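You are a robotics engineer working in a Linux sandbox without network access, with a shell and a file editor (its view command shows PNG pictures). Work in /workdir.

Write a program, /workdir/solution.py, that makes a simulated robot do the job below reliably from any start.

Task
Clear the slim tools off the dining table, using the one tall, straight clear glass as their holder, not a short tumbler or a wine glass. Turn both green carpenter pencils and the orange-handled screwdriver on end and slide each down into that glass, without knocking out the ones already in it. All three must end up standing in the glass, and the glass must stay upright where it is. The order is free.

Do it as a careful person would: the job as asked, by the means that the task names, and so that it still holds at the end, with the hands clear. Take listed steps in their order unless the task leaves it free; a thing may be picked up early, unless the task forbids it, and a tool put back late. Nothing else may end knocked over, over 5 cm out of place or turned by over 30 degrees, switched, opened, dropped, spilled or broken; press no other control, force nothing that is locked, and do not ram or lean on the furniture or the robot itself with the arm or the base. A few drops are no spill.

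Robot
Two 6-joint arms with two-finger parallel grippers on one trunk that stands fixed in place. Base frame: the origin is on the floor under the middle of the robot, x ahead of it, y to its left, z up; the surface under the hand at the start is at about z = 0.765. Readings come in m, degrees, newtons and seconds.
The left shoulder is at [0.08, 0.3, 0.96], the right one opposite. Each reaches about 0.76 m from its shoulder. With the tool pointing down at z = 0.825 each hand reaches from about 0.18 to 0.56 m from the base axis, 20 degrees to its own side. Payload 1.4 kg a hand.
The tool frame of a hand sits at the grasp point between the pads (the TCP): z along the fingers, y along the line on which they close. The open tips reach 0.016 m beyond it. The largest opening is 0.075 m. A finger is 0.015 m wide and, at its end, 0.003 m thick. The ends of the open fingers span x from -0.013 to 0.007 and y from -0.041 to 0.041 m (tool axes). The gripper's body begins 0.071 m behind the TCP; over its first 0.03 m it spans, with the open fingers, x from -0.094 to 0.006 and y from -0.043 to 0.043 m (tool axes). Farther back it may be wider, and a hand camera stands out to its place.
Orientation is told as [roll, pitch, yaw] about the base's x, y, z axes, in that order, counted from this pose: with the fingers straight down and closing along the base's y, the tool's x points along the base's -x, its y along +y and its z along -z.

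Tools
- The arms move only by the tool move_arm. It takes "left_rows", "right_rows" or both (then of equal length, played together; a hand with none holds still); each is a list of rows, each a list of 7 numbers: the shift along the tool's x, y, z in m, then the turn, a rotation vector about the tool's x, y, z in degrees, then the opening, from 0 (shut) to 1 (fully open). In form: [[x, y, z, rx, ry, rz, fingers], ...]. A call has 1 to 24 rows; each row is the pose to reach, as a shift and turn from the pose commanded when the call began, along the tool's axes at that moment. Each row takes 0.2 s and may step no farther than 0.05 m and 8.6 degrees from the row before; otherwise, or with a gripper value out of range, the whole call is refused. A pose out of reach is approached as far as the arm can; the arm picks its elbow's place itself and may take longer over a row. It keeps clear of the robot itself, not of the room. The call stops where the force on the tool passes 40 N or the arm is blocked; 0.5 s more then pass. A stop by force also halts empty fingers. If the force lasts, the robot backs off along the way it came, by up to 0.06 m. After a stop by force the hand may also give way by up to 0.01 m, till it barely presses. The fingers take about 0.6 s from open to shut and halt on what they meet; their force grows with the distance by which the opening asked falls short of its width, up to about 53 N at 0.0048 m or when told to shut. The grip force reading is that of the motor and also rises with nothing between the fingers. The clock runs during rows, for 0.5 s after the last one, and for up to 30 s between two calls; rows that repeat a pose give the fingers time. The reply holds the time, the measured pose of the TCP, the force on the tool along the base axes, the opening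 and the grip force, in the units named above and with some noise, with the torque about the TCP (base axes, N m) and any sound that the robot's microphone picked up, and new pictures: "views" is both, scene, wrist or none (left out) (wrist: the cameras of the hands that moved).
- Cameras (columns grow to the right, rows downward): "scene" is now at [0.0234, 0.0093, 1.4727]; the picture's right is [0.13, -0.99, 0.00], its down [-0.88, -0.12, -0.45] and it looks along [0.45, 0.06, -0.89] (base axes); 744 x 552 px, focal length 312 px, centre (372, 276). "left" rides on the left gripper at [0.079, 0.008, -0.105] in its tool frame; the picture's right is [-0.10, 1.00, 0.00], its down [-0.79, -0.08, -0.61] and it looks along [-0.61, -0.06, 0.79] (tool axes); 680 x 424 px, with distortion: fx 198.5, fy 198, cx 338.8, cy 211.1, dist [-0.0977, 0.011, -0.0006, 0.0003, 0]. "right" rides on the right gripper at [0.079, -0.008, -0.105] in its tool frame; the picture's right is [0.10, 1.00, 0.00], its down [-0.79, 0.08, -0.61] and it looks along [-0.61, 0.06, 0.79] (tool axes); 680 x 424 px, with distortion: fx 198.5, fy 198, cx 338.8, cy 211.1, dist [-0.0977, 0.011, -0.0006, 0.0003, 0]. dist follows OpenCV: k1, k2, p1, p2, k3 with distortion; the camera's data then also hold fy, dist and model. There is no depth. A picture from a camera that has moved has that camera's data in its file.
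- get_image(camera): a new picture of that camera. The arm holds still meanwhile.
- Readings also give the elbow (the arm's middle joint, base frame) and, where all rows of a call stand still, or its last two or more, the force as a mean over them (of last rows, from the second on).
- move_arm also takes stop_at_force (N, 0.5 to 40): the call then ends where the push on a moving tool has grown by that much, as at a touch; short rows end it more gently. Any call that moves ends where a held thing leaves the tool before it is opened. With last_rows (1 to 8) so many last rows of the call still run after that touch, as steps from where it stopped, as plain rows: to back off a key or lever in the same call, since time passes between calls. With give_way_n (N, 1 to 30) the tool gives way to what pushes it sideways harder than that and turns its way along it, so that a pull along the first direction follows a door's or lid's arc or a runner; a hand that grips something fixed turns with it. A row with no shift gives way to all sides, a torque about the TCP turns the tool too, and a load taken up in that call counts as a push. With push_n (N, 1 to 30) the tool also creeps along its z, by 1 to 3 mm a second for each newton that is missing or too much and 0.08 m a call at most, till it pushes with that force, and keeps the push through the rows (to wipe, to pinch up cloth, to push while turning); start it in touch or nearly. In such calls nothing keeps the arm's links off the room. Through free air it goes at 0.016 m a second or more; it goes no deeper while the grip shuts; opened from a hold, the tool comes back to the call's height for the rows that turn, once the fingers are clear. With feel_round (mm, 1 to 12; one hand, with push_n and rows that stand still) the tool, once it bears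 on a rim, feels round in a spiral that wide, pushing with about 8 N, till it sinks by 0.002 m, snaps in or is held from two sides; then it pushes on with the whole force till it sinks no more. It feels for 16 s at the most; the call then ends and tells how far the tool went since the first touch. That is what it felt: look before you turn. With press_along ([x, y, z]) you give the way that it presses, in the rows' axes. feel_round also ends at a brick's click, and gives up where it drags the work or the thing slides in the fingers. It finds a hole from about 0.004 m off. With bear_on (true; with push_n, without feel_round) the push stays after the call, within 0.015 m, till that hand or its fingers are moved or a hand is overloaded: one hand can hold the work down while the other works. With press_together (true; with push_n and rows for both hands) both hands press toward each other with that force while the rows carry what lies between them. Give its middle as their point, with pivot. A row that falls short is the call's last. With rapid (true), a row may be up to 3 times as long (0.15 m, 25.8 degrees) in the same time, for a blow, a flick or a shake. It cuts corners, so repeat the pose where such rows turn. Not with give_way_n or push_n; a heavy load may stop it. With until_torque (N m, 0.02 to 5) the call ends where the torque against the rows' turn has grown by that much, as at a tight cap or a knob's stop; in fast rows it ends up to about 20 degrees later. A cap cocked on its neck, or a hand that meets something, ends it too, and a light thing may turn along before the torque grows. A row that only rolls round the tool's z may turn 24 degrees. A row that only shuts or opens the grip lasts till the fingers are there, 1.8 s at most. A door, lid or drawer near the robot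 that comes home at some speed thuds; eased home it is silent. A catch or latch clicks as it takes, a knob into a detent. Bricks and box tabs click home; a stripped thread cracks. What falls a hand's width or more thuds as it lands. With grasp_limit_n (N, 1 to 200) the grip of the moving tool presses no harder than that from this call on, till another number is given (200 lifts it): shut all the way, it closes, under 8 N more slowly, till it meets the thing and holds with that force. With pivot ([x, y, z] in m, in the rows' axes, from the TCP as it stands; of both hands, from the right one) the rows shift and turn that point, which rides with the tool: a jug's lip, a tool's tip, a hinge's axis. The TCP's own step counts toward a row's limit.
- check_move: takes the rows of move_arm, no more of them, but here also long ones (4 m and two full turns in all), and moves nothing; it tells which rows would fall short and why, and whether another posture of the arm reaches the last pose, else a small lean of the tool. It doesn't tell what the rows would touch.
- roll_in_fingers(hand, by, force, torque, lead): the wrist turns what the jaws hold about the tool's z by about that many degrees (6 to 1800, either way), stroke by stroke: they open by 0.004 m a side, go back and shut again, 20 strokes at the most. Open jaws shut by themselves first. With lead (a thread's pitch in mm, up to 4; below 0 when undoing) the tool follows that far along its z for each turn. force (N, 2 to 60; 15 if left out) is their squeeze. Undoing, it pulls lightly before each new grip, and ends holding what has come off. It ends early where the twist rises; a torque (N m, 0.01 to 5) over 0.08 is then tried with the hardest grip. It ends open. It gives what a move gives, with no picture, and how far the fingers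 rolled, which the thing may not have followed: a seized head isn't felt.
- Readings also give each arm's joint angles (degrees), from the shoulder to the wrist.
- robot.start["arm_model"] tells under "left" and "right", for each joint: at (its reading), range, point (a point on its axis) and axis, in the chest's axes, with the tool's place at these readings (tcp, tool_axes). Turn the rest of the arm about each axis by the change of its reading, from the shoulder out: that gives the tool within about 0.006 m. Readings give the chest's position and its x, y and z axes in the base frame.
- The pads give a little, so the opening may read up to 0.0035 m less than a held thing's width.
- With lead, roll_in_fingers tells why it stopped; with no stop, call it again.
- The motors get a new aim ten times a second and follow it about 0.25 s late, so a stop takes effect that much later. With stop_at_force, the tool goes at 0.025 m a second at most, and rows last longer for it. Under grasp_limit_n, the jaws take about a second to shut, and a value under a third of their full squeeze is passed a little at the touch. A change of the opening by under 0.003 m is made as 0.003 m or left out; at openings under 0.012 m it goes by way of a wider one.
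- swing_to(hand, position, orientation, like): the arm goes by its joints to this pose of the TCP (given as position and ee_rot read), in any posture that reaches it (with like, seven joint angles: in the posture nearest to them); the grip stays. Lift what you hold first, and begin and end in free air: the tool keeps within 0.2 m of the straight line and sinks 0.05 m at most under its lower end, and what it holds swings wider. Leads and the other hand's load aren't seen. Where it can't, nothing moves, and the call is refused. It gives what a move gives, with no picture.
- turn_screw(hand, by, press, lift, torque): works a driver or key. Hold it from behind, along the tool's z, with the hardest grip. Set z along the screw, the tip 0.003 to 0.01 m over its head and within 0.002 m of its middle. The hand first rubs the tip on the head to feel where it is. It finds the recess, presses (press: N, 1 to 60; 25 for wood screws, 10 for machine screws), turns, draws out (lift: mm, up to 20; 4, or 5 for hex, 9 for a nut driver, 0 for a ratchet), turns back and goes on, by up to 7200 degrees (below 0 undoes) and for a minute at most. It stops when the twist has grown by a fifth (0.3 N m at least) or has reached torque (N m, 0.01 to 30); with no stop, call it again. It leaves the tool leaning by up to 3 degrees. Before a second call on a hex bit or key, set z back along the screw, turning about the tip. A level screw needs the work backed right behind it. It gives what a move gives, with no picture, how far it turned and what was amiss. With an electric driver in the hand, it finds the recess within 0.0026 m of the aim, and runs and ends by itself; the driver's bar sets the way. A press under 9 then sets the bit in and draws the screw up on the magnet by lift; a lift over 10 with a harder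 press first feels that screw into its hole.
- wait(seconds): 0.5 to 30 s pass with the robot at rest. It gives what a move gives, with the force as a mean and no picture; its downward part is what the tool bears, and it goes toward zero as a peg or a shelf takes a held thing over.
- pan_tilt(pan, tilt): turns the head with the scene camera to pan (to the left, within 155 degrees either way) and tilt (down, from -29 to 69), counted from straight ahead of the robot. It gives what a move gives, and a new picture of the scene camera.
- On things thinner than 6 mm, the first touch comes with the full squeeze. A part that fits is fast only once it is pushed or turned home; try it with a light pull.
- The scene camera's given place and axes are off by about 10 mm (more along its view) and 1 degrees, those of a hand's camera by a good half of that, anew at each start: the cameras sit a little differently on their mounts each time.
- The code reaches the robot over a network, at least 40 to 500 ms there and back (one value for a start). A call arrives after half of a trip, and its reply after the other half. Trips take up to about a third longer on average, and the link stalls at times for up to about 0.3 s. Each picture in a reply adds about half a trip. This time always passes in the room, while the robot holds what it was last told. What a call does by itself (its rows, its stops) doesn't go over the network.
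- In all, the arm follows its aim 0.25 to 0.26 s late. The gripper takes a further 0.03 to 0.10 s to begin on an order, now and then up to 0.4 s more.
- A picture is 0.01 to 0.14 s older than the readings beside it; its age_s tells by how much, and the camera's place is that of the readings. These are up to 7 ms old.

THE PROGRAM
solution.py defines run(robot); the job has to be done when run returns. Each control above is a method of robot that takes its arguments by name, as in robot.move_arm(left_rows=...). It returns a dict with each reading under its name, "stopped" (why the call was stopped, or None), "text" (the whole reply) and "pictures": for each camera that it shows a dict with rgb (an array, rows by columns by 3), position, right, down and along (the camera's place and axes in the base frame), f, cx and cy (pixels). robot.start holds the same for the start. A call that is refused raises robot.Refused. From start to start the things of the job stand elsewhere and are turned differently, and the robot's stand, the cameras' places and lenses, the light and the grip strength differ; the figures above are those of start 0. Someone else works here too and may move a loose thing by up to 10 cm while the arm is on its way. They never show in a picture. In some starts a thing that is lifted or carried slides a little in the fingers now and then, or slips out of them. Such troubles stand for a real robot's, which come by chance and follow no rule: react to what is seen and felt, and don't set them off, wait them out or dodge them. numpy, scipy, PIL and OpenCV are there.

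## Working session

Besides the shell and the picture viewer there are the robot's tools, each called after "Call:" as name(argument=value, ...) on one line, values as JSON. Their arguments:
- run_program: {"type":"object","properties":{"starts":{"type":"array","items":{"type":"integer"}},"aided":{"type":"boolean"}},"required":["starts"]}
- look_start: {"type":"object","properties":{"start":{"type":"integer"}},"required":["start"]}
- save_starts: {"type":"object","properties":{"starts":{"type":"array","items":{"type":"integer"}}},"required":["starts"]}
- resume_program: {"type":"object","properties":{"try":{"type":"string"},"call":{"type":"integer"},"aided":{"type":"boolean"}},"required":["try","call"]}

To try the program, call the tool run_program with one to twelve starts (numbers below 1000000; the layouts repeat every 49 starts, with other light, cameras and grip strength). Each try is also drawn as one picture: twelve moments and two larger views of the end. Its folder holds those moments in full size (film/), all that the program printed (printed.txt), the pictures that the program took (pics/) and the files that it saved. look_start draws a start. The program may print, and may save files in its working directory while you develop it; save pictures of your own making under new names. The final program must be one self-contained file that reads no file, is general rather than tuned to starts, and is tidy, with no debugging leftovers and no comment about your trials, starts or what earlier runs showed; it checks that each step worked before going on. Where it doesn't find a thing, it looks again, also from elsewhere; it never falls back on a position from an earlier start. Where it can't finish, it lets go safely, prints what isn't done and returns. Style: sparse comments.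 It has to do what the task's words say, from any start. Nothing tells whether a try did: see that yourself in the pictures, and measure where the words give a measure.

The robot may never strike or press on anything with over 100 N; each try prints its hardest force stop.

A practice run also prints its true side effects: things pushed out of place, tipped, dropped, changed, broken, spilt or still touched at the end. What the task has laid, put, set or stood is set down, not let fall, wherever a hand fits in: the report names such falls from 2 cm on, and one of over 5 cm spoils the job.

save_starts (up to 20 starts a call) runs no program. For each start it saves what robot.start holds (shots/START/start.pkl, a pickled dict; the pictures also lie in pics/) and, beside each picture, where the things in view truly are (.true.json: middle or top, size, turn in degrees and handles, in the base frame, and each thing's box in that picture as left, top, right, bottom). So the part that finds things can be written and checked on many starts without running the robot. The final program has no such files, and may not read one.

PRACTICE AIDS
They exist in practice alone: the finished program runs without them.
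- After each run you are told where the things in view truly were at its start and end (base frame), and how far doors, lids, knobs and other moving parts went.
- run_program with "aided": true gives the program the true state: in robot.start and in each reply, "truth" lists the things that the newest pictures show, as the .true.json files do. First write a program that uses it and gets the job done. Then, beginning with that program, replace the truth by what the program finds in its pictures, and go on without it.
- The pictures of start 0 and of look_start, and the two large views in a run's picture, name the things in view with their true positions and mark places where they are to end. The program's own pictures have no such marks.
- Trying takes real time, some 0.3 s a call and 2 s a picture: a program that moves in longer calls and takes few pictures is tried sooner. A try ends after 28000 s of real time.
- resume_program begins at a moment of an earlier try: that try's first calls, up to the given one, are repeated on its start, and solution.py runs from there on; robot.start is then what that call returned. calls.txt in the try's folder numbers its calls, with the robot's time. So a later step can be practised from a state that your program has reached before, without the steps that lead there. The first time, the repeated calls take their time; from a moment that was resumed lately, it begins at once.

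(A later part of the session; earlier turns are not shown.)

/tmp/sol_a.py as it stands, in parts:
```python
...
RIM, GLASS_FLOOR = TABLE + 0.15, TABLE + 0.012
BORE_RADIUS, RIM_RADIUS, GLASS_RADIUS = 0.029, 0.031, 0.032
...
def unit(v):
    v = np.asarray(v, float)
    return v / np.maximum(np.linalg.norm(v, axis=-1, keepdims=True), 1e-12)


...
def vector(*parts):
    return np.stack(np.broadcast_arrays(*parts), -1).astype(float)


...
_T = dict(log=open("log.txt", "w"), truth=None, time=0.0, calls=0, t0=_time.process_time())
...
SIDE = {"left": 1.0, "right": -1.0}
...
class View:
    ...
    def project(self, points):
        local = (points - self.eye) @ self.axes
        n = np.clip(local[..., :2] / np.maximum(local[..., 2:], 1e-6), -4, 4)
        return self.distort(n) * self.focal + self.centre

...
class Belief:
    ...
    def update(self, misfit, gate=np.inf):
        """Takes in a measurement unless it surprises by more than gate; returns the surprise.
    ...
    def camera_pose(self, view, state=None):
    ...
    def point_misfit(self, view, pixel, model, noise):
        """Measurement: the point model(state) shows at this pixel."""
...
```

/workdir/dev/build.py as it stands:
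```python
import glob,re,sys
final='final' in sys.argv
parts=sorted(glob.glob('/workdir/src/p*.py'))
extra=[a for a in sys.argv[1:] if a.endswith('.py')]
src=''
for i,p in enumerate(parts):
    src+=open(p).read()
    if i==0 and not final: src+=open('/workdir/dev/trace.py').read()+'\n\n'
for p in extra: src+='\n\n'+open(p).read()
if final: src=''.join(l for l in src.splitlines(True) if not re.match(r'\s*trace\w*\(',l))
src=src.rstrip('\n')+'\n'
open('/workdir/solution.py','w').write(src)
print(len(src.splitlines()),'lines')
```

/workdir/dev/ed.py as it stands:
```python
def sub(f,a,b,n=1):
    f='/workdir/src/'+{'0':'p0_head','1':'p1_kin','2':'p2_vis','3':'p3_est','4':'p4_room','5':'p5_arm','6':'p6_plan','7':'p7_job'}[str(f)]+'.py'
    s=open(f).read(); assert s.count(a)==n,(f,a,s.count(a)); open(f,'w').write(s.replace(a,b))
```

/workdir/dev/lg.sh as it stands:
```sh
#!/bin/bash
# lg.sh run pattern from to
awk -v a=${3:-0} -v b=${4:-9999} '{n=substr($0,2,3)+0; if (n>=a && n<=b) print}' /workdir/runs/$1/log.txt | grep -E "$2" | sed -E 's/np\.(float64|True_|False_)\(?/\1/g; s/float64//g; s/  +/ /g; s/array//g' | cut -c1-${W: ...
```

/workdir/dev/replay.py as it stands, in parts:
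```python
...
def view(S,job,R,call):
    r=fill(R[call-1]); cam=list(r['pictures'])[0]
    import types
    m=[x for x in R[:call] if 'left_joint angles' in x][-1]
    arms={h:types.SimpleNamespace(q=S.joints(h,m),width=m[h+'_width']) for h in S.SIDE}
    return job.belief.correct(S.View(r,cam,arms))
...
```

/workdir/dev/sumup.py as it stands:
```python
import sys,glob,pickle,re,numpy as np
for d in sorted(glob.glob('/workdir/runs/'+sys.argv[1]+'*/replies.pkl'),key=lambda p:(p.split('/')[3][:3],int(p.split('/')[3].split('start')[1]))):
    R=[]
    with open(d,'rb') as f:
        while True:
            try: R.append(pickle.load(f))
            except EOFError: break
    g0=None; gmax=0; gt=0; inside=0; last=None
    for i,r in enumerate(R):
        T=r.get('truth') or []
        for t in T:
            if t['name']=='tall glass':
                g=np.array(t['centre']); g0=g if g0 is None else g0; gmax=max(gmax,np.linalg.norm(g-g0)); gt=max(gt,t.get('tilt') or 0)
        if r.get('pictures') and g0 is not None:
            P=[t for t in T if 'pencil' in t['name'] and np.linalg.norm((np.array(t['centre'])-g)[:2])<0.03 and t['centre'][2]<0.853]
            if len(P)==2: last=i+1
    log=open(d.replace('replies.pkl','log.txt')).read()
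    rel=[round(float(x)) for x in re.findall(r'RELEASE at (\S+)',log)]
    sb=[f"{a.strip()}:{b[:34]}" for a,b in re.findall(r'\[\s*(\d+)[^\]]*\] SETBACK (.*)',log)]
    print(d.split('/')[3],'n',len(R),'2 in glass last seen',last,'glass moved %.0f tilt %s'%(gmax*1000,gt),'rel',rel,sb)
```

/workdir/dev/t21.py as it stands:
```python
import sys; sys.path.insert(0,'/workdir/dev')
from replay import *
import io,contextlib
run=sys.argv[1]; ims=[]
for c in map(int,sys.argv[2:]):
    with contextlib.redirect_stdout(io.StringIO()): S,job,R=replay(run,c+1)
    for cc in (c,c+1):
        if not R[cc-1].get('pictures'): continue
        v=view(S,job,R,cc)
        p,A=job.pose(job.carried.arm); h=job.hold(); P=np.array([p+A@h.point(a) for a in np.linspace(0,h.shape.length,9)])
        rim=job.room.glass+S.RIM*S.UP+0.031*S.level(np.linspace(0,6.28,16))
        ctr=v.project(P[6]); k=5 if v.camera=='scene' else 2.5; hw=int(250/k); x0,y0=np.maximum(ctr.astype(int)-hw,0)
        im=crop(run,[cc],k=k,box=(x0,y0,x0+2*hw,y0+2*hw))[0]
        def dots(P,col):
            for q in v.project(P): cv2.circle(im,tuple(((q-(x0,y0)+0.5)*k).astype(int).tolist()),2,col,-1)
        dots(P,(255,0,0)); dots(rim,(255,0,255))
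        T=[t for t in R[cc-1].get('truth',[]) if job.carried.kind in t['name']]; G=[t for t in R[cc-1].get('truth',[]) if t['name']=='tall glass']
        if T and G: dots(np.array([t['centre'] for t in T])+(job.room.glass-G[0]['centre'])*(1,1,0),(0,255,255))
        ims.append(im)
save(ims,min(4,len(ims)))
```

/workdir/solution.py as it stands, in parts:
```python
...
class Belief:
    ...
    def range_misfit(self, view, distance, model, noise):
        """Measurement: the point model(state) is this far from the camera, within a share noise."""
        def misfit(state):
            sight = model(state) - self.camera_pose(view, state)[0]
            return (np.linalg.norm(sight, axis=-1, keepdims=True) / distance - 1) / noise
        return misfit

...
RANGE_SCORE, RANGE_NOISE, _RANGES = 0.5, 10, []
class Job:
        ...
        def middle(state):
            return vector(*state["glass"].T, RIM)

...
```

```bash
cd /workdir/dev; export OMP_NUM_THREADS=1; python3 - <<'EOF'
from ed import sub
def unsub(f,a,b): sub(f,b,a)
unsub(2,'''    """Dark rings of the rim's size at the rim's height, as (score, middle), the best first."""''',
'''    """Dark rings like the rim, as (score, middle), the best first. From close by, their size tells their height."""''')
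unsub(2,'np.linspace(0.88, 1.12, 7)','np.linspace(0.88, 1.12, 13)')
unsub(2,'''    score, xs, ys = scores.max(0)[pad:-pad, pad:-pad], xs[pad:-pad], ys[pad:-pad]
    peaks = (score >= cv2.dilate(score, np.ones((25, 25), np.uint8))) & (score > least)
    return sorted(((score[i, j], vector(xs[i], ys[j], RIM)) for i, j in np.argwhere(peaks)), key=lambda r: -r[0])
''','''    scores, xs, ys = scores[:, pad:-pad, pad:-pad], xs[pad:-pad], ys[pad:-pad]
    score, rims = scores.max(0), []
    for i, j in np.argwhere((score >= cv2.dilate(score, np.ones((25, 25), np.uint8))) & (score > least)):
        radius = np.average(radii, weights=np.exp(15 * scores[:, i, j]))
        rims.append((score[i, j], view.eye + (vector(xs[i], ys[j], RIM) - view.eye) * RIM_RADIUS / radius))
    return sorted(rims, key=lambda rim: -rim[0])
''')
unsub(7,'''        def misfit(at):
            noise = np.hypot(0.6, 0.001 * view.focal[0] / np.linalg.norm(at - view.eye))
            return self.belief.point_misfit(view, view.project(at), lambda s: vector(*s["glass"].T, RIM), noise)
''','''        def middle(state):
            return vector(*state["glass"].T, RIM)

        def misfit(at):
            noise = np.hypot(0.6, 0.001 * view.focal[0] / np.linalg.norm(at - view.eye))
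            return self.belief.point_misfit(view, view.project(at), middle, noise)
''')
unsub(7,'''self.belief.update(misfit(at), 20) < 20:
                return True
''','''self.belief.update(misfit(at), 20) < 20:
                if view.camera in SIDE and score > RANGE_SCORE:
                    _RANGES.append((np.linalg.norm(at - view.eye), np.linalg.norm(middle(self.belief) - self.belief.camera_pose(view)[0]), unit(view.eye - at)[2], score, _T["calls"]))
                    self.belief.update(self.belief.range_misfit(view, np.linalg.norm(at - view.eye), middle, RANGE_NOISE), 9)
                return True
''')
unsub(7,'EMPTY = 0.0015\n','EMPTY = 0.0015\nRANGE_SCORE, RANGE_NOISE, _RANGES = 0.5, 10, []\n')
unsub(3,'''    def rod_misfit(''','''    def range_misfit(self, view, distance, model, noise):
        """Measurement: the point model(state) is this far from the camera, within a share noise."""
        def misfit(state):
            sight = model(state) - self.camera_pose(view, state)[0]
            return (np.linalg.norm(sight, axis=-1, keepdims=True) / distance - 1) / noise
        return misfit

    def rod_misfit(''')
EOF
python3 build.py; diff /tmp/sol_a.py ../solution.py && echo same; cd ..; for r in 026_start72 026_start73 026_start77; do W=220 dev/lg.sh $r "SETBACK|PLACED|look |lying pencil" 20 36 | cut -c1-200; echo; done
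```

```text
1748 lines
same
[ 20 67.6] lying pencil [(([ 0.358, -0.267]), True_, 1.9)] [(1.8, 0, 0)]
[ 20 67.6] look right {'screwdriver 3', 'pencil 1', 'glass'} | pencil 1: [-2. 5.] 1d | pencil 2: [-1. 5.] 0d | screwdriver 3: [-2. 2.] 0d | glass [-4. 3.]
[ 23 78.4] lying pencil [(([ 0.382, -0.378]), False_, 0.0), (([ 0.361, -0.267]), True_, 2.0)] [(1.3, 0, 1), (5.3, 1, 0)]
[ 23 78.4] look right {'pencil 2', 'pencil 1', 'screwdriver 3'} | pencil 1: [-2. 5.] 1d | pencil 2: [-1. 6.] 0d | screwdriver 3: [-2. 2.] 0d | glass [-4. 4.]
[ 26 84.0] lying pencil [(([ 0.384, -0.377]), True_, 1.4), (([ 0.43, -0.29]), False_, 0.0)] [(4377.0, 0, 1), (3.8, 1, 0), (8901.9, 1, 1)]
[ 26 84.0] look right {'pencil 2', 'screwdriver 3'} | pencil 1: [-94. 15.] 1d | pencil 2: [-1. 6.] 0d | screwdriver 3: [-2. 3.] 0d | glass [-4. 4.]
[ 27 84.0] lying pencil [(([ 0.418, -0.378]), False_, 0.0), (([ 0.341, -0.378]), False_, 0.0)] [(3706.7, 0, 1), (1091.3, 1, 0), (6.0, 1, 1)]
[ 27 84.0] look scene {'pencil 2', 'screwdriver 3', 'glass'} | pencil 1: [-94. 15.] 1d | pencil 2: [-1. 6.] 0d | screwdriver 3: [-2. 3.] 0d | glass [-5. 4.]
[ 27 84.0] SETBACK the pencil is no longer where it was
[ 32 101.7] lying pencil [(([ 0.383, -0.378]), True_, 1.0), (([ 0.45 , -0.277]), True_, 1.3)] [(3753.7, 0, 1), (0.1, 1, 0)]
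[ 32 101.7] PLACED pencil 1 [ 0.4497 -0.2768 0.7685]
[ 32 101.7] look scene {'pencil 2', 'screwdriver 3', 'pencil 1', 'glass'} | pencil 1: [-3. 6.] 1d | pencil 2: [-1. 6.] 0d | screwdriver 3: [-2. 3.] 0d | glass [-5. 4.]
[ 32 101.7] lying pencil [(([ 0.451, -0.278]), True_, 1.3), (([ 0.384, -0.378]), True_, 0.9)] [(1.0, 0, 0), (4973.4, 0, 1), (0.7, 1, 1)]
[ 32 101.7] look scene {'pencil 2', 'screwdriver 3', 'pencil 1', 'glass'} | pencil 1: [-2. 6.] 1d | pencil 2: [-1. 7.] 0d | screwdriver 3: [-2. 3.] 0d | glass [-5. 4.]
[ 32 101.7] lying pencil [(([ 0.384, -0.378]), True_, 1.4), (([ 0.45 , -0.277]), True_, 1.5)] [(5670.3, 0, 0), (0.7, 0, 1), (0.9, 1, 0)]
[ 32 101.7] look scene {'pencil 2', 'screwdriver 3', 'pencil 1', 'glass'} | pencil 1: [-2. 7.] 1d | pencil 2: [-1. 7.] 0d | screwdriver 3: [-3. 3.] 0d | glass [-5. 5.]
[ 34 113.8] lying pencil [(([ 0.451, -0.278]), True_, 1.8), (([ 0.384, -0.378]), True_, 1.1)] [(1.1, 0, 0), (7239.7, 0, 1), (0.9, 1, 1)]
[ 34 113.8] look scene {'pencil 2', 'screwdriver 3', 'pencil 1', 'glass'} | pencil 1: [-2. 6.] 1d | pencil 2: [-1. 7.] 0d | screwdriver 3: [-3. 3.] 0d | glass [-5. 5.]
[ 36 117.3] lying pencil [(([ 0.449, -0.278]), True_, 2.0), (([ 0.394, -0.38 ]), False_, 0.0)] [(1.4, 0, 0), (4738.8, 0, 1), (6.2, 1, 1)]
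[ 36 117.3] look right {'pencil 2', 'pencil 1', 'glass'} | pencil 1: [-4. 6.] 0d | pencil 2: [-2. 6.] 0d | screwdriver 3: [-3. 2.] 0d | glass [-6. 4.]

[ 21 65.1] lying pencil [(([ 0.459, -0.055]), False_, 0.1), (([ 0.262, -0.191]), False_, 0.0)] [(4.4, 0, 1), (93.2, 1, 0)]
[ 21 65.1] look scene {'pencil 1'} | pencil 1: [-3. 0.] 0d | pencil 2: [-1. -3.] 0d | screwdriver 3: [-1. -7.] 2d | glass [-3. -1.]
[ 23 67.9] lying pencil [(([ 0.298, -0.197]), True_, 2.0), (([ 0.472, -0.067]), False_, 0.0)] [(2.2, 0, 0), (4.4, 1, 1)]
[ 23 67.9] look right {'screwdriver 3', 'pencil 1', 'pencil 2', 'glass'} | pencil 1: [-3. 1.] 0d | pencil 2: [-1. -2.] 1d | screwdriver 3: [-1. -7.] 3d | glass [-3. -1.]
[ 27 79.8] lying pencil [(([ 0.296, -0.197]), True_, 1.3), (([ 0.464, -0.061]), True_, 1.5)] [(2.4, 0, 0), (2.3, 1, 1)]
[ 27 79.8] look right {'screwdriver 3', 'pencil 1', 'pencil 2'} | pencil 1: [-3. 1.] 0d | pencil 2: [-1. -2.] 1d | screwdriver 3: [-2. -7.] 3d | glass [-3. -1.]
[ 30 84.3] lying pencil [(([ 0.464, -0.061]), True_, 2.0)] [(5.4, 1, 0)]
[ 30 84.3] look right {'pencil 2'} | pencil 1: [52. 21.] 1d | pencil 2: [-2. -2.] 1d | screwdriver 3: [-2. -7.] 3d | glass [-3. -1.]
[ 31 84.3] lying pencil [(([ 0.245, -0.217]), True_, 0.0), (([ 0.466, -0.061]), True_, 1.2)] [(1950.5, 0, 0), (0.1, 1, 1)]
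[ 31 84.3] PLACED pencil 1 [ 0.2447 -0.2175 0.7685]
[ 31 84.3] look scene {'screwdriver 3', 'pencil 1', 'pencil 2', 'glass'} | pencil 1: [-3. 2.] 0d | pencil 2: [-2. -2.] 1d | screwdriver 3: [-2. -7.] 3d | glass [-3. -1.]
[ 31 84.3] SETBACK the pencil is no longer where it was

[ 20 62.2] lying pencil [(([0.559, 0.116]), True_, 1.4), (([0.323, 0.127]), True_, 1.4)] [(2.4, 0, 1), (0.9, 1, 0)]
[ 20 62.2] look left {'screwdriver 3', 'glass', 'pencil 1', 'pencil 2'} | pencil 1: [-1. 2.] 1d | pencil 2: [-4. 5.] 0d | screwdriver 3: [-7. -7.] -3d | glass [-4. 2.]
[ 24 77.5] lying pencil [(([0.327, 0.129]), True_, 1.5)] [(1.5, 0, 0)]
[ 24 77.5] look left {'pencil 1'} | pencil 1: [-2. 2.] 1d | pencil 2: [-4. 5.] 0d | screwdriver 3: [-6. -7.] -3d | glass [-4. 1.]
[ 27 83.2] lying pencil [(([0.378, 0.06 ]), False_, 0.0)] [(2981.0, 0, 0)]
[ 27 83.2] look left set() | pencil 1: [-58. 72.] 4d | pencil 2: [-4. 5.] 0d | screwdriver 3: [-6. -7.] -3d | glass [-4. 1.]
[ 28 83.2] lying pencil [(([0.381, 0.06 ]), True_, 0.7), (([0.551, 0.089]), False_, 0.0)] [(4962.7, 0, 0), (4.2, 1, 1)]
[ 28 83.2] PLACED pencil 1 [0.3812 0.06 0.7685]
[ 28 83.2] look scene {'screwdriver 3', 'glass', 'pencil 1', 'pencil 2'} | pencil 1: [-1. 4.] 0d | pencil 2: [-4. 5.] 0d | screwdriver 3: [-6. -7.] -3d | glass [-4. 1.]
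[ 28 83.2] SETBACK the pencil is no longer where it was
[ 34 101.1] lying pencil [(([0.381, 0.06 ]), True_, 0.8), (([0.56 , 0.118]), True_, 0.9)] [(0.4, 0, 0), (0.6, 1, 1)]
[ 34 101.1] look scene {'screwdriver 3', 'glass', 'pencil 1', 'pencil 2'} | pencil 1: [-1. 4.] 0d | pencil 2: [-4. 5.] 0d | screwdriver 3: [-6. -7.] -3d | glass [-4. 1.]
[ 34 101.1] lying pencil [(([0.382, 0.06 ]), True_, 1.2), (([0.56 , 0.118]), True_, 1.0)] [(0.5, 0, 0), (0.5, 1, 1)]
[ 34 101.1] look scene {'glass', 'pencil 1', 'pencil 2'} | pencil 1: [-1. 4.] 0d | pencil 2: [-4. 6.] 0d | screwdriver 3: [-7. -7.] -3d | glass [-4. 1.]
[ 34 101.1] lying pencil [(([0.382, 0.06 ]), True_, 0.8), (([0.561, 0.118]), True_, 1.1)] [(1.1, 0, 0), (0.7, 1, 1)]
[ 34 101.1] look scene {'screwdriver 3', 'glass', 'pencil 1', 'pencil 2'} | pencil 1: [-1. 4.] 1d | pencil 2: [-4. 5.] 0d | screwdriver 3: [-7. -7.] -2d | glass [-4. 1.]
[ 36 111.6] lying pencil [(([0.381, 0.06 ]), True_, 0.6), (([0.56 , 0.118]), True_, 0.8)] [(0.5, 0, 0), (0.6, 1, 1)]
[ 36 111.6] look scene {'screwdriver 3', 'glass', 'pencil 1', 'pencil 2'} | pencil 1: [-1. 4.] 1d | pencil 2: [-4. 6.] 0d | screwdriver 3: [-7. -7.] -2d | glass [-4. 1.]
```

Call:
run_program(starts=[83,84,85,87,99,106,108,109,112,116,123,124], aided=true)

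```text
start 83: the program ran to its end; ended at 659 s after 261 calls; force stops 0; side effects: none; picture: runs/027_start83/film.png
truly, at the start (base frame, m): carpenter pencil middle [0.407, -0.42, 0.768], turned -177.0 degrees; tall glass middle [0.505, -0.22, 0.84], turned -8.0 degrees; carpenter pencil middle [0.33, -0.562, 0.768], turned 35.0 degrees; cross screwdriver middle [0.328, 0.075, 0.78], turned -94.0 degrees; vegetable oil bottle middle [0.55, -0.586, 0.905], turned 101.0 degrees; lid middle [0.55, -0.586, 1.036], turned 101.0 degrees; elderflower bottle middle [0.55, -0.674, 0.918], turned 109.0 degrees; blue-rimmed plate middle [0.735, 0.1, 0.786], turned 89.0 degrees; blue-rimmed plate middle [0.734, 0.1, 0.78], turned 91.0 degrees; blue-rimmed plate middle [0.734, 0.101, 0.773], turned 91.0 degrees; lid middle [0.55, -0.674, 1.06], turned 109.0 degrees
truly, at the end (base frame, m): carpenter pencil middle [0.505, -0.208, 0.847], turned -141.0 degrees; tall glass middle [0.505, -0.22, 0.84], turned -8.0 degrees; carpenter pencil middle [0.516, -0.213, 0.847], turned -137.0 degrees; cross screwdriver middle [0.495, -0.221, 0.879], turned -89.0 degrees
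Setback: the pencil is no longer where it was
Setback: the screwdriver or the glass is not in sight
Setback: the screwdriver cannot be brought to the glass as it is held
Setback: the screwdriver cannot be brought to the glass as it is held
All three stand in the glass.

start 84: the program ran to its end; ended at 457 s after 210 calls; force stops 0; side effects: none; picture: runs/027_start84/film.png
truly, at the start (base frame, m): carpenter pencil middle [0.356, 0.001, 0.768], turned -154.0 degrees; tall glass middle [0.442, 0.103, 0.84], turned 1.0 degrees; carpenter pencil middle [0.297, -0.3, 0.768], turned 61.0 degrees; cross screwdriver middle [0.349, 0.331, 0.78], turned -127.0 degrees; vegetable oil bottle middle [0.6, -0.536, 0.905], turned 101.0 degrees; lid middle [0.6, -0.536, 1.036], turned 101.0 degrees; elderflower bottle middle [0.6, -0.624, 0.918], turned 109.0 degrees; lid middle [0.6, -0.624, 1.06], turned 109.0 degrees; blue-rimmed plate middle [0.785, 0.15, 0.786], turned 89.0 degrees; blue-rimmed plate middle [0.784, 0.15, 0.78], turned 91.0 degrees; blue-rimmed plate middle [0.784, 0.151, 0.773], turned 91.0 degrees; bottle tray middle [0.6, -0.67, 0.775], turned 90.0 degrees
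truly, at the end (base frame, m): carpenter pencil middle [0.452, 0.108, 0.847], turned -105.0 degrees; tall glass middle [0.442, 0.103, 0.84], turned 1.0 degrees; carpenter pencil middle [0.437, 0.112, 0.846], turned 67.0 degrees; cross screwdriver middle [0.436, 0.102, 0.877], turned -24.0 degrees
All three stand in the glass.

start 85: the program ran to its end; ended at 599 s after 257 calls; force stops 0; side effects: none; picture: runs/027_start85/film.png
truly, at the start (base frame, m): carpenter pencil middle [0.552, -0.097, 0.768], turned 165.0 degrees; tall glass middle [0.703, -0.019, 0.84], turned -32.0 degrees; carpenter pencil middle [0.543, -0.401, 0.768], turned 114.0 degrees; cross screwdriver middle [0.498, 0.351, 0.78], turned -35.0 degrees; vegetable oil bottle middle [0.6, -0.536, 0.905], turned 101.0 degrees; lid middle [0.6, -0.536, 1.036], turned 101.0 degrees; elderflower bottle middle [0.6, -0.624, 0.918], turned 109.0 degrees; lid middle [0.6, -0.624, 1.06], turned 109.0 degrees; blue-rimmed plate middle [0.785, 0.15, 0.786], turned 89.0 degrees; blue-rimmed plate middle [0.784, 0.15, 0.78], turned 91.0 degrees; blue-rimmed plate middle [0.784, 0.151, 0.773], turned 91.0 degrees; bottle tray middle [0.6, -0.67, 0.775], turned 90.0 degrees
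truly, at the end (base frame, m): carpenter pencil middle [0.707, -0.008, 0.847], turned -118.0 degrees; tall glass middle [0.703, -0.019, 0.84], turned -32.0 degrees; cross screwdriver middle [0.7, -0.026, 0.878], turned 27.0 degrees
Setback: the pencil did not slide down
All three stand in the glass.

start 87: the program ran to its end; ended at 487 s after 223 calls; force stops 0; side effects: none; picture: runs/027_start87/film.png
truly, at the start (base frame, m): carpenter pencil middle [0.501, -0.152, 0.768], turned -54.0 degrees; tall glass middle [0.433, -0.004, 0.84], turned 106.0 degrees; carpenter pencil middle [0.322, -0.19, 0.768], turned 118.0 degrees; cross screwdriver middle [0.593, 0.22, 0.78], turned 79.0 degrees; vegetable oil bottle middle [0.187, -0.591, 0.905], turned 56.0 degrees; tumbler middle [0.638, -0.576, 0.813], turned 47.0 degrees; tumbler middle [0.708, -0.51, 0.813], turned 46.0 degrees; tumbler middle [0.574, -0.643, 0.813], turned 51.0 degrees; blue-rimmed plate middle [0.803, -0.237, 0.786], turned 44.0 degrees; tumbler middle [0.505, -0.703, 0.813], turned 51.0 degrees; blue-rimmed plate middle [0.802, -0.236, 0.78], turned 46.0 degrees; blue-rimmed plate middle [0.803, -0.236, 0.773], turned 46.0 degrees; elderflower bottle middle [0.124, -0.653, 0.918], turned 64.0 degrees; wine glass middle [0.369, -0.746, 0.852], turned 48.0 degrees
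truly, at the end (base frame, m): carpenter pencil middle [0.44, 0.006, 0.847], turned -111.0 degrees; tall glass middle [0.433, -0.004, 0.84], turned 105.0 degrees; carpenter pencil middle [0.433, 0.002, 0.847], turned -98.0 degrees; cross screwdriver middle [0.421, -0.001, 0.879], turned 72.0 degrees
Setback: the pencil is no longer where it was
All three stand in the glass.

start 99: the program ran to its end; ended at 735 s after 317 calls; force stops 0; side effects: none; picture: runs/027_start99/film.png
truly, at the start (base frame, m): carpenter pencil middle [0.094, -0.48, 0.768], turned 147.0 degrees; tall glass middle [0.224, -0.233, 0.84], turned 108.0 degrees; carpenter pencil middle [0.151, -0.575, 0.768], turned -132.0 degrees; cross screwdriver middle [0.409, -0.092, 0.78], turned 58.0 degrees; blue-rimmed plate middle [0.697, -0.414, 0.786], turned 44.0 degrees; blue-rimmed plate middle [0.696, -0.413, 0.78], turned 46.0 degrees; blue-rimmed plate middle [0.697, -0.413, 0.773], turned 46.0 degrees; tumbler middle [0.602, -0.687, 0.813], turned 46.0 degrees
truly, at the end (base frame, m): carpenter pencil middle [0.224, -0.244, 0.847], turned -112.0 degrees; tall glass middle [0.224, -0.233, 0.84], turned 108.0 degrees; carpenter pencil middle [0.231, -0.233, 0.846], turned 111.0 degrees; cross screwdriver middle [0.227, -0.22, 0.878], turned -176.0 degrees
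Setback: the pencil is no longer where it was
Setback: the left arm was stopped: stopped in row 5 (left hand): the held thing left the tool; the commanded pose is now the measured one
All three stand in the glass.

start 106: the program ran to its end; ended at 558 s after 245 calls; force stops 0; side effects: none; picture: runs/027_start106/film.png
truly, at the start (base frame, m): carpenter pencil middle [0.48, -0.168, 0.768], turned 101.0 degrees; tall glass middle [0.425, 0.074, 0.84], turned 116.0 degrees; carpenter pencil middle [0.374, -0.373, 0.768], turned -25.0 degrees; cross screwdriver middle [0.431, 0.229, 0.78], turned 57.0 degrees; vegetable oil bottle middle [0.55, -0.536, 0.905], turned 101.0 degrees; lid middle [0.55, -0.536, 1.036], turned 101.0 degrees; elderflower bottle middle [0.55, -0.624, 0.918], turned 109.0 degrees; blue-rimmed plate middle [0.735, 0.15, 0.786], turned 89.0 degrees; blue-rimmed plate middle [0.734, 0.15, 0.78], turned 91.0 degrees; blue-rimmed plate middle [0.734, 0.151, 0.773], turned 91.0 degrees; lid middle [0.55, -0.624, 1.06], turned 109.0 degrees; bottle tray middle [0.55, -0.67, 0.775], turned 90.0 degrees; condiment bottle middle [0.55, -0.712, 0.885], turned 85.0 degrees; wine glass middle [0.788, -0.517, 0.852], turned 93.0 degrees
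truly, at the end (base frame, m): carpenter pencil middle [0.431, 0.082, 0.847], turned -124.0 degrees; tall glass middle [0.425, 0.074, 0.84], turned 116.0 degrees; carpenter pencil middle [0.425, 0.079, 0.847], turned -100.0 degrees; cross screwdriver middle [0.419, 0.072, 0.877], turned -25.0 degrees
All three stand in the glass.

start 108: the program ran to its end; ended at 506 s after 224 calls; force stops 0; side effects: none; picture: runs/027_start108/film.png
truly, at the start (base frame, m): carpenter pencil middle [0.344, -0.164, 0.768], turned -91.0 degrees; tall glass middle [0.406, 0.11, 0.84], turned -2.0 degrees; carpenter pencil middle [0.39, -0.281, 0.768], turned -94.0 degrees; cross screwdriver middle [0.44, 0.297, 0.78], turned 100.0 degrees; vegetable oil bottle middle [0.6, -0.536, 0.905], turned 101.0 degrees; lid middle [0.6, -0.536, 1.036], turned 101.0 degrees; elderflower bottle middle [0.6, -0.624, 0.918], turned 109.0 degrees; lid middle [0.6, -0.624, 1.06], turned 109.0 degrees; bottle tray middle [0.6, -0.67, 0.775], turned 90.0 degrees; blue-rimmed plate middle [0.785, 0.15, 0.786], turned 89.0 degrees; blue-rimmed plate middle [0.784, 0.15, 0.78], turned 91.0 degrees; blue-rimmed plate middle [0.784, 0.151, 0.773], turned 91.0 degrees
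truly, at the end (base frame, m): carpenter pencil middle [0.406, 0.122, 0.847], turned -96.0 degrees; tall glass middle [0.406, 0.11, 0.84], turned -2.0 degrees; carpenter pencil middle [0.412, 0.11, 0.846], turned -116.0 degrees; cross screwdriver middle [0.394, 0.114, 0.879], turned 54.0 degrees
Setback: the pencil is no longer where it was
All three stand in the glass.

start 109: the program ran to its end; ended at 474 s after 184 calls; force stops 0; side effects: none; picture: runs/027_start109/film.png
truly, at the start (base frame, m): carpenter pencil middle [0.426, -0.043, 0.768], turned -18.0 degrees; tall glass middle [0.497, 0.224, 0.84], turned 164.0 degrees; carpenter pencil middle [0.52, -0.166, 0.768], turned 85.0 degrees; cross screwdriver middle [0.429, 0.314, 0.78], turned -179.0 degrees; vegetable oil bottle middle [0.6, -0.586, 0.905], turned 101.0 degrees; elderflower bottle middle [0.6, -0.674, 0.918], turned 109.0 degrees; blue-rimmed plate middle [0.785, 0.1, 0.786], turned 89.0 degrees; blue-rimmed plate middle [0.784, 0.1, 0.78], turned 91.0 degrees; blue-rimmed plate middle [0.784, 0.101, 0.773], turned 91.0 degrees
truly, at the end (base frame, m): carpenter pencil middle [0.495, 0.22, 0.846], turned 67.0 degrees; tall glass middle [0.497, 0.224, 0.84], turned 164.0 degrees; cross screwdriver middle [0.503, 0.231, 0.879], turned 119.0 degrees
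All three stand in the glass.

start 112: the program ran to its end; ended at 857 s after 358 calls; force stops 0; side effects: none; picture: runs/027_start112/film.png
truly, at the start (base frame, m): carpenter pencil middle [0.434, -0.166, 0.768], turned 63.0 degrees; tall glass middle [0.402, 0.09, 0.84], turned -131.0 degrees; carpenter pencil middle [0.396, -0.375, 0.768], turned 139.0 degrees; cross screwdriver middle [0.38, 0.189, 0.78], turned 12.0 degrees; vegetable oil bottle middle [0.6, -0.536, 0.905], turned 101.0 degrees; lid middle [0.6, -0.536, 1.036], turned 101.0 degrees; elderflower bottle middle [0.6, -0.624, 0.918], turned 109.0 degrees; blue-rimmed plate middle [0.785, 0.15, 0.786], turned 89.0 degrees; blue-rimmed plate middle [0.784, 0.15, 0.78], turned 91.0 degrees; blue-rimmed plate middle [0.784, 0.151, 0.773], turned 91.0 degrees; bottle tray middle [0.6, -0.67, 0.775], turned 90.0 degrees
truly, at the end (base frame, m): carpenter pencil middle [0.404, 0.091, 0.846], turned -153.0 degrees; tall glass middle [0.402, 0.09, 0.84], turned -131.0 degrees; cross screwdriver middle [0.393, 0.092, 0.877], turned -67.0 degrees
Setback: the pencil is no longer where it was
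Setback: the left arm was stopped: stopped in row 5 (left hand): the held thing left the tool; the commanded pose is now the measured one
Setback: the left arm was stopped: stopped in row 5 (left hand): the held thing left the tool; the commanded pose is now the measured one
Setback: the left arm was stopped: stopped in row 9 (left hand): the held thing left the tool; the commanded pose is now the measured one
All three stand in the glass.

start 116: the program ran to its end; ended at 567 s after 260 calls; force stops 0; side effects: none; picture: runs/027_start116/film.png
truly, at the start (base frame, m): carpenter pencil middle [0.565, -0.283, 0.768], turned -180.0 degrees; tall glass middle [0.534, -0.174, 0.84], turned -91.0 degrees; carpenter pencil middle [0.539, -0.321, 0.768], turned -1.0 degrees; cross screwdriver middle [0.558, 0.288, 0.78], turned 107.0 degrees; vegetable oil bottle middle [0.6, -0.586, 0.905], turned 101.0 degrees; lid middle [0.6, -0.586, 1.036], turned 101.0 degrees; elderflower bottle middle [0.6, -0.674, 0.918], turned 109.0 degrees
truly, at the end (base frame, m): carpenter pencil middle [0.534, -0.169, 0.846], turned -90.0 degrees; tall glass middle [0.534, -0.174, 0.84], turned -91.0 degrees; carpenter pencil middle [0.542, -0.166, 0.847], turned -133.0 degrees; cross screwdriver middle [0.527, -0.186, 0.879], turned -59.0 degrees
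Setback: the left arm was stopped: stopped in row 5 (left hand): the held thing left the tool; the commanded pose is now the measured one
All three stand in the glass.

start 123: the program ran to its end; ended at 484 s after 214 calls; force stops 0; side effects: none; picture: runs/027_start123/film.png
truly, at the start (base frame, m): carpenter pencil middle [0.482, -0.232, 0.768], turned 170.0 degrees; tall glass middle [0.502, -0.021, 0.84], turned 13.0 degrees; carpenter pencil middle [0.34, -0.415, 0.768], turned 63.0 degrees; cross screwdriver middle [0.53, 0.186, 0.78], turned -137.0 degrees; vegetable oil bottle middle [0.6, -0.536, 0.905], turned 101.0 degrees; lid middle [0.6, -0.536, 1.036], turned 101.0 degrees; elderflower bottle middle [0.6, -0.624, 0.918], turned 109.0 degrees; lid middle [0.6, -0.624, 1.06], turned 109.0 degrees; blue-rimmed plate middle [0.785, 0.15, 0.786], turned 89.0 degrees; blue-rimmed plate middle [0.784, 0.15, 0.78], turned 91.0 degrees; blue-rimmed plate middle [0.784, 0.151, 0.773], turned 91.0 degrees; bottle tray middle [0.6, -0.67, 0.775], turned 90.0 degrees
truly, at the end (base frame, m): carpenter pencil middle [0.499, -0.001, 0.848], turned -118.0 degrees; tall glass middle [0.502, -0.021, 0.84], turned 13.0 degrees; carpenter pencil middle [0.513, -0.009, 0.848], turned -147.0 degrees; cross screwdriver middle [0.497, -0.016, 0.877], turned -2.0 degrees
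Setback: the pencil is no longer where it was
All three stand in the glass.

start 124: the program ran to its end; ended at 530 s after 230 calls; force stops 0; side effects: none; picture: runs/027_start124/film.png
truly, at the start (base frame, m): carpenter pencil middle [0.325, -0.17, 0.768], turned 171.0 degrees; tall glass middle [0.578, -0.059, 0.84], turned -179.0 degrees; carpenter pencil middle [0.418, -0.375, 0.768], turned 144.0 degrees; cross screwdriver middle [0.367, 0.058, 0.78], turned 2.0 degrees; vegetable oil bottle middle [0.6, -0.486, 0.905], turned 101.0 degrees; lid middle [0.6, -0.486, 1.036], turned 101.0 degrees; elderflower bottle middle [0.6, -0.574, 0.918], turned 109.0 degrees; lid middle [0.6, -0.574, 1.06], turned 109.0 degrees; bottle tray middle [0.6, -0.62, 0.775], turned 90.0 degrees; condiment bottle middle [0.6, -0.662, 0.885], turned 85.0 degrees; blue-rimmed plate middle [0.785, 0.2, 0.786], turned 89.0 degrees; blue-rimmed plate middle [0.784, 0.2, 0.78], turned 91.0 degrees; blue-rimmed plate middle [0.784, 0.201, 0.773], turned 91.0 degrees; lid middle [0.6, -0.662, 0.996], turned 85.0 degrees
truly, at the end (base frame, m): carpenter pencil middle [0.58, -0.069, 0.847], turned 75.0 degrees; tall glass middle [0.578, -0.059, 0.84], turned -179.0 degrees; cross screwdriver middle [0.569, -0.055, 0.879], turned -113.0 degrees
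All three stand in the glass.
```

```bash
cd /workdir; export OMP_NUM_THREADS=1; python3 dev/sumup.py 027 | cut -c1-110; python3 dev/nudge.py 027 | grep ^027; python3 dev/slips.py | grep "^('027"; W=200 dev/lg.sh 027_start83 "SETBACK|PLAN|heading|look both|hold|held |fit |rim " 130 235 | cut -c1-190
```

```text
027_start83 n 262 2 in glass last seen 262 glass moved 0 tilt 0 rel [5, 13, 1] ['26:the pencil is no longer wh
027_start84 n 211 2 in glass last seen 211 glass moved 2 tilt 2 rel [-1, 23, -1] []
027_start85 n 258 2 in glass last seen 258 glass moved 2 tilt 1 rel [15, 140, 27, 6] ['133:the pencil did not 
027_start87 n 224 2 in glass last seen 224 glass moved 2 tilt 1 rel [5, 11, -3] ['26:the pencil is no longer w
027_start99 n 318 2 in glass last seen 318 glass moved 0 tilt 0 rel [12, 10, 1] ['27:the pencil is no longer w
027_start106 n 246 2 in glass last seen 246 glass moved 2 tilt 2 rel [6, 10, 0] []
027_start108 n 225 2 in glass last seen 225 glass moved 1 tilt 1 rel [9, 8, -4] ['79:the pencil is no longer w
027_start109 n 185 2 in glass last seen 185 glass moved 0 tilt 0 rel [18, 16, -3] []
027_start112 n 359 2 in glass last seen 359 glass moved 2 tilt 1 rel [5, 7, 2] ['35:the pencil is no longer wh
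027_start116 n 261 2 in glass last seen 261 glass moved 2 tilt 1 rel [4, 10, -6] ['200:the left arm was stoppe
027_start123 n 215 2 in glass last seen 215 glass moved 0 tilt 0 rel [6, 6, -2] ['31:the pencil is no longer w
027_start124 n 231 2 in glass last seen 231 glass moved 1 tilt 0 rel [1, 8, 0] []
027_start106 [(236, [1.0, -2.0], 1), (237, [0.0, 0.0], 2), (239, [-1.0, 2.0], 0)]
027_start108 [(216, [0.0, -1.0], 1)]
027_start112 [(198, [1.0, 1.0], 1), (349, [0.0, -1.0], 1), (350, [0.0, -1.0], 1), (352, [0.0, 2.0], 0)]
027_start116 [(250, [-1.0, 0.0], 1), (252, [-1.0, 0.0], 1), (253, [2.0, 0.0], 0)]
027_start84 [(201, [0.0, -1.0], 1), (202, [0.0, -1.0], 2), (204, [0.0, 2.0], 0)]
027_start85 [(130, [2.0, 1.0], 1), (131, [-2.0, -1.0], 0), (250, [1.0, 0.0], 1)]
027_start87 [(216, [0.0, -1.0], 1), (217, [1.0, 1.0], 0)]
('027_start83', '160', ('screwdriver', '0.05', '1', '15', '0', '0', 'None'), ['48.7', '-10.2', '0.', '15.4', '0.'], ' the screwdriver or the glass is not in sight')
('027_start99', '260', ('screwdriver', '0.05', '1', '25', '0', '0', 'None'), ['46.', '-9.7', '0.', '25.1', '0.'], '  row 5 : the held thing left the tool')
[135 342.8] rim right 0.9831 [2.5 1.2 0. ] 1.7234
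[140 362.4] rim scene 0.7473 [-1.3 -0. 0. ] 0.3626
[140 362.4] rim scene 0.7086 [-1.3 -0. 0. ] 0.3552
[140 362.4] rim scene 0.7195 [-1.3 -0. 0. ] 0.3228
[140 362.4] PLAN screwdriver 3 Plan(cost=1.4729860789561047), hand='left', grip=Grip(at=0.05, side=1, tilt=15, lean=0, skew=0, cost=0.3333333333333333), target=None)
[144 380.8] rim left 0.4982 [ 5. -17.5 0. ] 0.9021
[147 389.8] rim left 0.8491 [ 8.7 -2.5 0. ] 2.8778
[147 389.8] PLAN screwdriver 3 Plan(cost=1.4020171852793468), hand='left', grip=Grip(at=0.05, side=1, tilt=15, lean=0, skew=0, cost=0.3333333333333333), target=None)
[160 425.7] hold [ 48.7 -10.2 0. 15.4 0. ] mid err [-10. -8. 0.] true tilt 1 yaw -95.0 mine tilt 0 yaw -97 [0.505, -0.22, 0.84] 0
[161 427.9] heading -52.5 1.4772
[166 442.2] rim scene 0.6947 [-1.3 -0. 0. ] 0.3651
[166 442.2] fit line []
[166 442.2] fit line []
[166 442.2] hold [ 48.7 -10.2 0. 15.4 0. ] mid err [-43. 30. -8.] true tilt 127 yaw -52.0 mine tilt 89 yaw 129 [0.505, -0.22, 0.84] 0
[166 442.2] look both (True, False) | glass [-18. -8.]
[166 442.2] heading -52.5 2.9437
[170 449.7] rim scene 0.718 [-1.3 -0. 0. ] 0.3659
[170 449.7] held left [ True False] [[3.0, 2.0, -1.0], [28.0, 20.0, 42.0]]
[170 449.7] fit line []
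[170 449.7] fit line [40.1)]
[170 449.7] hold [ 48.7 -10.2 0. 15.4 0. ] mid err [-41. 30. -9.] true tilt 128 yaw -51.0 mine tilt 90 yaw 81 [0.505, -0.22, 0.84] 0
[170 449.7] look both (True, False) | glass [-18. -8.]
[170 449.7] heading -52.5 4.9352
[174 457.9] rim scene 0.7144 [-1.3 -0. 0. ] 0.3666
[174 457.9] fit line []
[174 457.9] fit line []
[174 457.9] hold [ 48.7 -10.2 0. 15.4 0. ] mid err [-41. 30. -10.] true tilt 128 yaw -52.0 mine tilt 90 yaw -131 [0.505, -0.22, 0.84] 0
[174 457.9] look both (True, False) | glass [-18. -8.]
[174 457.9] heading -52.5 6.9313
[178 465.6] rim scene 0.6971 [-1.3 -0. 0. ] 0.3673
[178 465.6] held left [ True False] [[4.0, 3.0, -1.0], [30.0, 21.0, 42.0]]
[178 465.6] fit line []
[178 465.6] fit line [18.6)]
[178 465.6] hold [ 48.7 -10.2 0. 15.4 0. ] mid err [-40. 31. -9.] true tilt 128 yaw -52.0 mine tilt 90 yaw 107 [0.505, -0.22, 0.84] 0
[178 465.6] look both (True, False) | glass [-18. -8.]
[178 465.6] heading -52.5 8.9267
[182 473.6] rim scene 0.6918 [-1.3 -0. 0. ] 0.3679
[182 473.6] fit line []
[182 473.6] fit line []
[182 473.6] hold [ 48.7 -10.2 0. 15.4 0. ] mid err [-40. 30. -8.] true tilt 128 yaw -52.0 mine tilt 90 yaw -80 [0.505, -0.22, 0.84] 0
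[182 473.6] look both (True, False) | glass [-18. -8.]
[182 473.6] heading -52.5 10.9182
[186 481.7] rim scene 0.6822 [-1.3 -0. 0. ] 0.3685
[186 481.7] fit line []
[186 481.7] fit line []
[186 481.7] hold [ 48.7 -10.2 0. 15.4 0. ] mid err [-40. 31. -9.] true tilt 128 yaw -53.0 mine tilt 90 yaw 19 [0.505, -0.22, 0.84] 0
[186 481.7] look both (True, False) | glass [-18. -8.]
[186 481.7] SETBACK the screwdriver or the glass is not in sight
[187 485.8] heading -52.5 0.9158
[191 491.2] rim scene 0.6424 [-1.3 -0. 0. ] 0.369
[191 491.2] held left [ True False] [[4.0, 3.0, 1.0], [27.0, 20.0, 43.0]]
[191 491.2] fit line []
[191 491.2] fit line [9.4)]
[191 491.2] fit marks 0.0
[191 491.2] hold [ 46.3 -14.5 -6.4 61.8 17.1] mid err [-10. 5. -5.] true tilt 128 yaw -52.0 mine tilt 41 yaw -29 [0.505, -0.22, 0.84] 0
[191 491.2] look both (True, True) | glass [-18. -8.]
[191 491.2] heading -180.0 inf
[191 491.2] SETBACK the screwdriver cannot be brought to the glass as it is held
[192 495.1] heading -180.0 inf
[192 495.1] SETBACK the screwdriver cannot be brought to the glass as it is held
[198 512.5] rim scene 0.6564 [-1.3 -0. 0. ] 0.3694
[198 512.5] held scene [ True True] [[-1.0, -5.0, -0.0], [23.0, -19.0, 14.0]]
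[198 512.5] held left [ True True] [[1.0, -8.0, -1.0], [36.0, -16.0, 10.0]]
[198 512.5] fit line [6.1)]
[198 512.5] fit line [22.9)]
[198 512.5] fit marks 2.1
[198 512.5] hold [39.7 -4. -7.6 28.3 15.7] mid err [-21. 4. 19.] true tilt 25 yaw -110.0 mine tilt 15 yaw -129 [0.505, -0.22, 0.84] 0
[198 512.5] look both (True, True) | glass [-18. -8.]
[213 549.6] rim scene 0.6832 [-0. -0. 0.] 0.0
[213 549.6] rim scene 0.714 [-0. -0. 0.] 0.0
[213 549.6] rim scene 0.7063 [-0. -0. 0.] 0.0
[213 549.6] PLAN screwdriver 4 Plan(cost=0.6767702830986079), hand='right', grip=Grip(at=0.05, side=1, tilt=15, lean=0, skew=0, cost=0.3333333333333333), target=None)
[215 561.1] rim scene 0.3698 [-0. -0. 0.] 0.0
[217 565.0] rim right 0.8182 [-5. 3.7 0. ] 2.64
[217 565.0] PLAN screwdriver 4 Plan(cost=0.6773381867543432), hand='right', grip=Grip(at=0.05, side=1, tilt=15, lean=0, skew=0, cost=0.3333333333333333), target=None)
[226 585.3] hold [50.1 -5.2 0. 15.4 0. ] mid err [-14. -5. 1.] true tilt 1 yaw -109.0 mine tilt 0 yaw -112 [0.505, -0.22, 0.84] 0
[227 587.3] heading 45.0 0.343
[232 600.2] rim scene 0.6692 [-0. -0. 0.] 0.0
[232 600.2] held scene [ True True] [[2.0, 3.0, -8.0], [4.0, 7.0, 5.0]]
[232 600.2] held right [ True False] [[-1.0, 1.0, 4.0], [1.0, 0.0, 47.0]]
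[232 600.2] fit line [0.2)]
[232 600.2] fit line [1.3)]
[232 600.2] fit marks 1.7
[232 600.2] fit marks 1.0
[232 600.2] hold [51.1 -4.8 1.7 18.4 -0.6] mid err [-14. -4. -1.] true tilt 90 yaw -54.0 mine tilt 88 yaw 55 [0.505, -0.22, 0.84] 0
[232 600.2] look both (True, True) | glass [-18. -10.]
[232 600.2] heading 45.0 0.0363
```

```bash
cd /workdir; export OMP_NUM_THREADS=1; W=200 dev/lg.sh 027_start83 "." 161 167 | cut -c1-190; W=200 dev/lg.sh 027_start83 "move|touch|hold" 192 212 | cut -c1-190; cd dev; python3 t21.py 027_start83 165 169 190 197
```

```text
[161 427.9] move l [0.333 0.131 0.837] lag [-3.6 3.5 -6.6] q [ -18. 14. 37. 34. -12. -104.] w 0.033 F [-0.9, 1.5, -3.6] 
[161 427.9] heading -52.5 1.4772
[161 427.9] route left gap 0.0245 ends 0.0461 0.0245
[162 433.2] move l [0.363 0.026 0.956] lag [ -4.3 3.7 -13.2] q [-35. 5. 22. 27. -4. -55.] w 0.033 F [0.7, -0.7, -1.9] 
[163 437.3] move l [ 0.454 -0.176 1.118] lag [ -1.6 3.7 -10.7] q [-50. 28. -19. 4. 1. -2.] w 0.0328 F [-2.2, 4.3, -2.5] 
[166 442.2] rim scene 0.6947 [-1.3 -0. 0. ] 0.3651
[166 442.2] blade scene 0.0749 101 False
[166 442.2] blade scene 0.1123 87 False
[166 442.2] blade scene 0.0744 89 False
[166 442.2] fit line []
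[166 442.2] fit line []
[166 442.2] hold [ 48.7 -10.2 0. 15.4 0. ] mid err [-43. 30. -8.] true tilt 127 yaw -52.0 mine tilt 89 yaw 129 [0.505, -0.22, 0.84] 0
[166 442.2] look both (True, False) | glass [-18. -8.]
[166 442.2] heading -52.5 2.9437
[166 442.2] route left gap 0.0241 ends 0.0243 0.0245
[167 446.6] move l [ 0.459 -0.174 1.126] lag [ -1.6 0.6 -17.5] q [-50. 28. -20. 4. 2. -2.] w 0.0328 F [-2.4, 2.3, -3.8] 
[192 495.1] move l [ 0.457 -0.175 1.126] lag [ -1.2 2.7 -11.4] q [-50. 28. -19. 3. 2. -3.] w 0.0325 F [-1.2, 0.8, -1.0] 
[193 496.7] move l [ 0.457 -0.175 1.126] lag [ -1.2 2.7 -11.4] q [-50. 28. -19. 3. 2. -3.] w 0.0325 F [-0.2, 0.8, -0.7] 
[194 505.1] move l [ 0.373 -0.111 1.057] lag [-0.9 1.5 0.7] q [-43. 14. 6. 14. -17. -67.] w 0.0325 F [0.2, 0.0, 0.1] 
[195 509.5] move l [ 0.361 -0.056 0.844] lag [ 1.2 2.1 -2.1] q [ -32. 40. 11. 25. -40. -107.] w 0.0325 F [-4.6, 1.7, -0.3] 
[198 512.5] hold [39.7 -4. -7.6 28.3 15.7] mid err [-21. 4. 19.] true tilt 25 yaw -110.0 mine tilt 15 yaw -129 [0.505, -0.22, 0.84] 0
[199 516.9] move l [ 0.362 -0.071 0.83 ] lag [-1.5 -8.9 19.3] q [ -36. 41. 7. 28. -30. -109.] w 0.0325 F [-2.0, 2.0, 3.1] 
[200 518.9] move l [ 0.363 -0.063 0.8 ] lag [ 6. -17.6 25.9] q [ -37. 43. 9. 24. -26. -109.] w 0.0325 F [0.2, 0.6, 3.9] 
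[200 518.9] touch 0.0 7.6728
[201 520.7] move l [ 0.364 -0.062 0.795] lag [ 2.4 -15.3 20.8] q [ -36. 44. 8. 25. -26. -109.] w 0.0322 F [-3.5, 1.9, 2.4] 
[201 520.7] touch 0.003 5.6913
[202 522.7] move l [ 0.365 -0.061 0.793] lag [ 6.5 -18.4 25.7] q [ -36. 44. 8. 25. -26. -109.] w 0.0322 F [-3.1, 1.0, 4.9] 
[202 522.7] touch 0.006 7.0998
[203 524.3] move l [ 0.365 -0.061 0.791] lag [ 6.7 -17.7 26.4] q [ -36. 44. 9. 24. -26. -109.] w 0.0322 F [0.1, 1.0, 5.0] 
[203 524.3] touch 0.009 7.9699
[204 525.9] move l [ 0.365 -0.061 0.788] lag [ 3.9 -14.8 23.9] q [ -36. 45. 8. 24. -26. -109.] w 0.0322 F [-1.8, 1.7, 4.6] 
[204 525.9] touch 0.012 8.2444
[205 527.6] move l [ 0.365 -0.061 0.786] lag [ 7.1 -16.3 26. ] q [ -36. 45. 9. 23. -26. -109.] w 0.0322 F [0.6, -0.5, 5.2] 
[205 527.6] touch 0.015 8.196
[206 529.2] move l [ 0.365 -0.061 0.785] lag [ 4.3 -14.5 26.1] q [ -36. 45. 9. 23. -26. -109.] w 0.0322 F [-3.6, 2.4, 5.7] 
[206 529.2] touch 0.018 10.5977
[207 530.9] move l [ 0.371 -0.06 0.783] lag [ 10.4 -13.3 24.2] q [ -36. 45. 9. 22. -24. -109.] w 0.0611 F [-1.6, 1.4, 5.4] 
[208 532.9] move l [ 0.369 -0.051 0.828] lag [-1.3 2. -7.9] q [ -36. 38. 7. 33. -21. -109.] w 0.0614 F [0.7, -0.2, -2.7] 
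[209 538.0] move l [0.45 0.094 1.122] lag [-0. -3.1 -7.8] q [-19. -0. 2. 34. -12. -48.] w 0.0614 F [-0.1, -0.1, -2.4] 
[210 542.4] move l [0.296 0.298 1.386] lag [-1.5 -3.7 0.1] q [ -3. -41. 0. 26. 3. 0.] w 0.0614 F [-0.3, -1.4, 1.3] 
```

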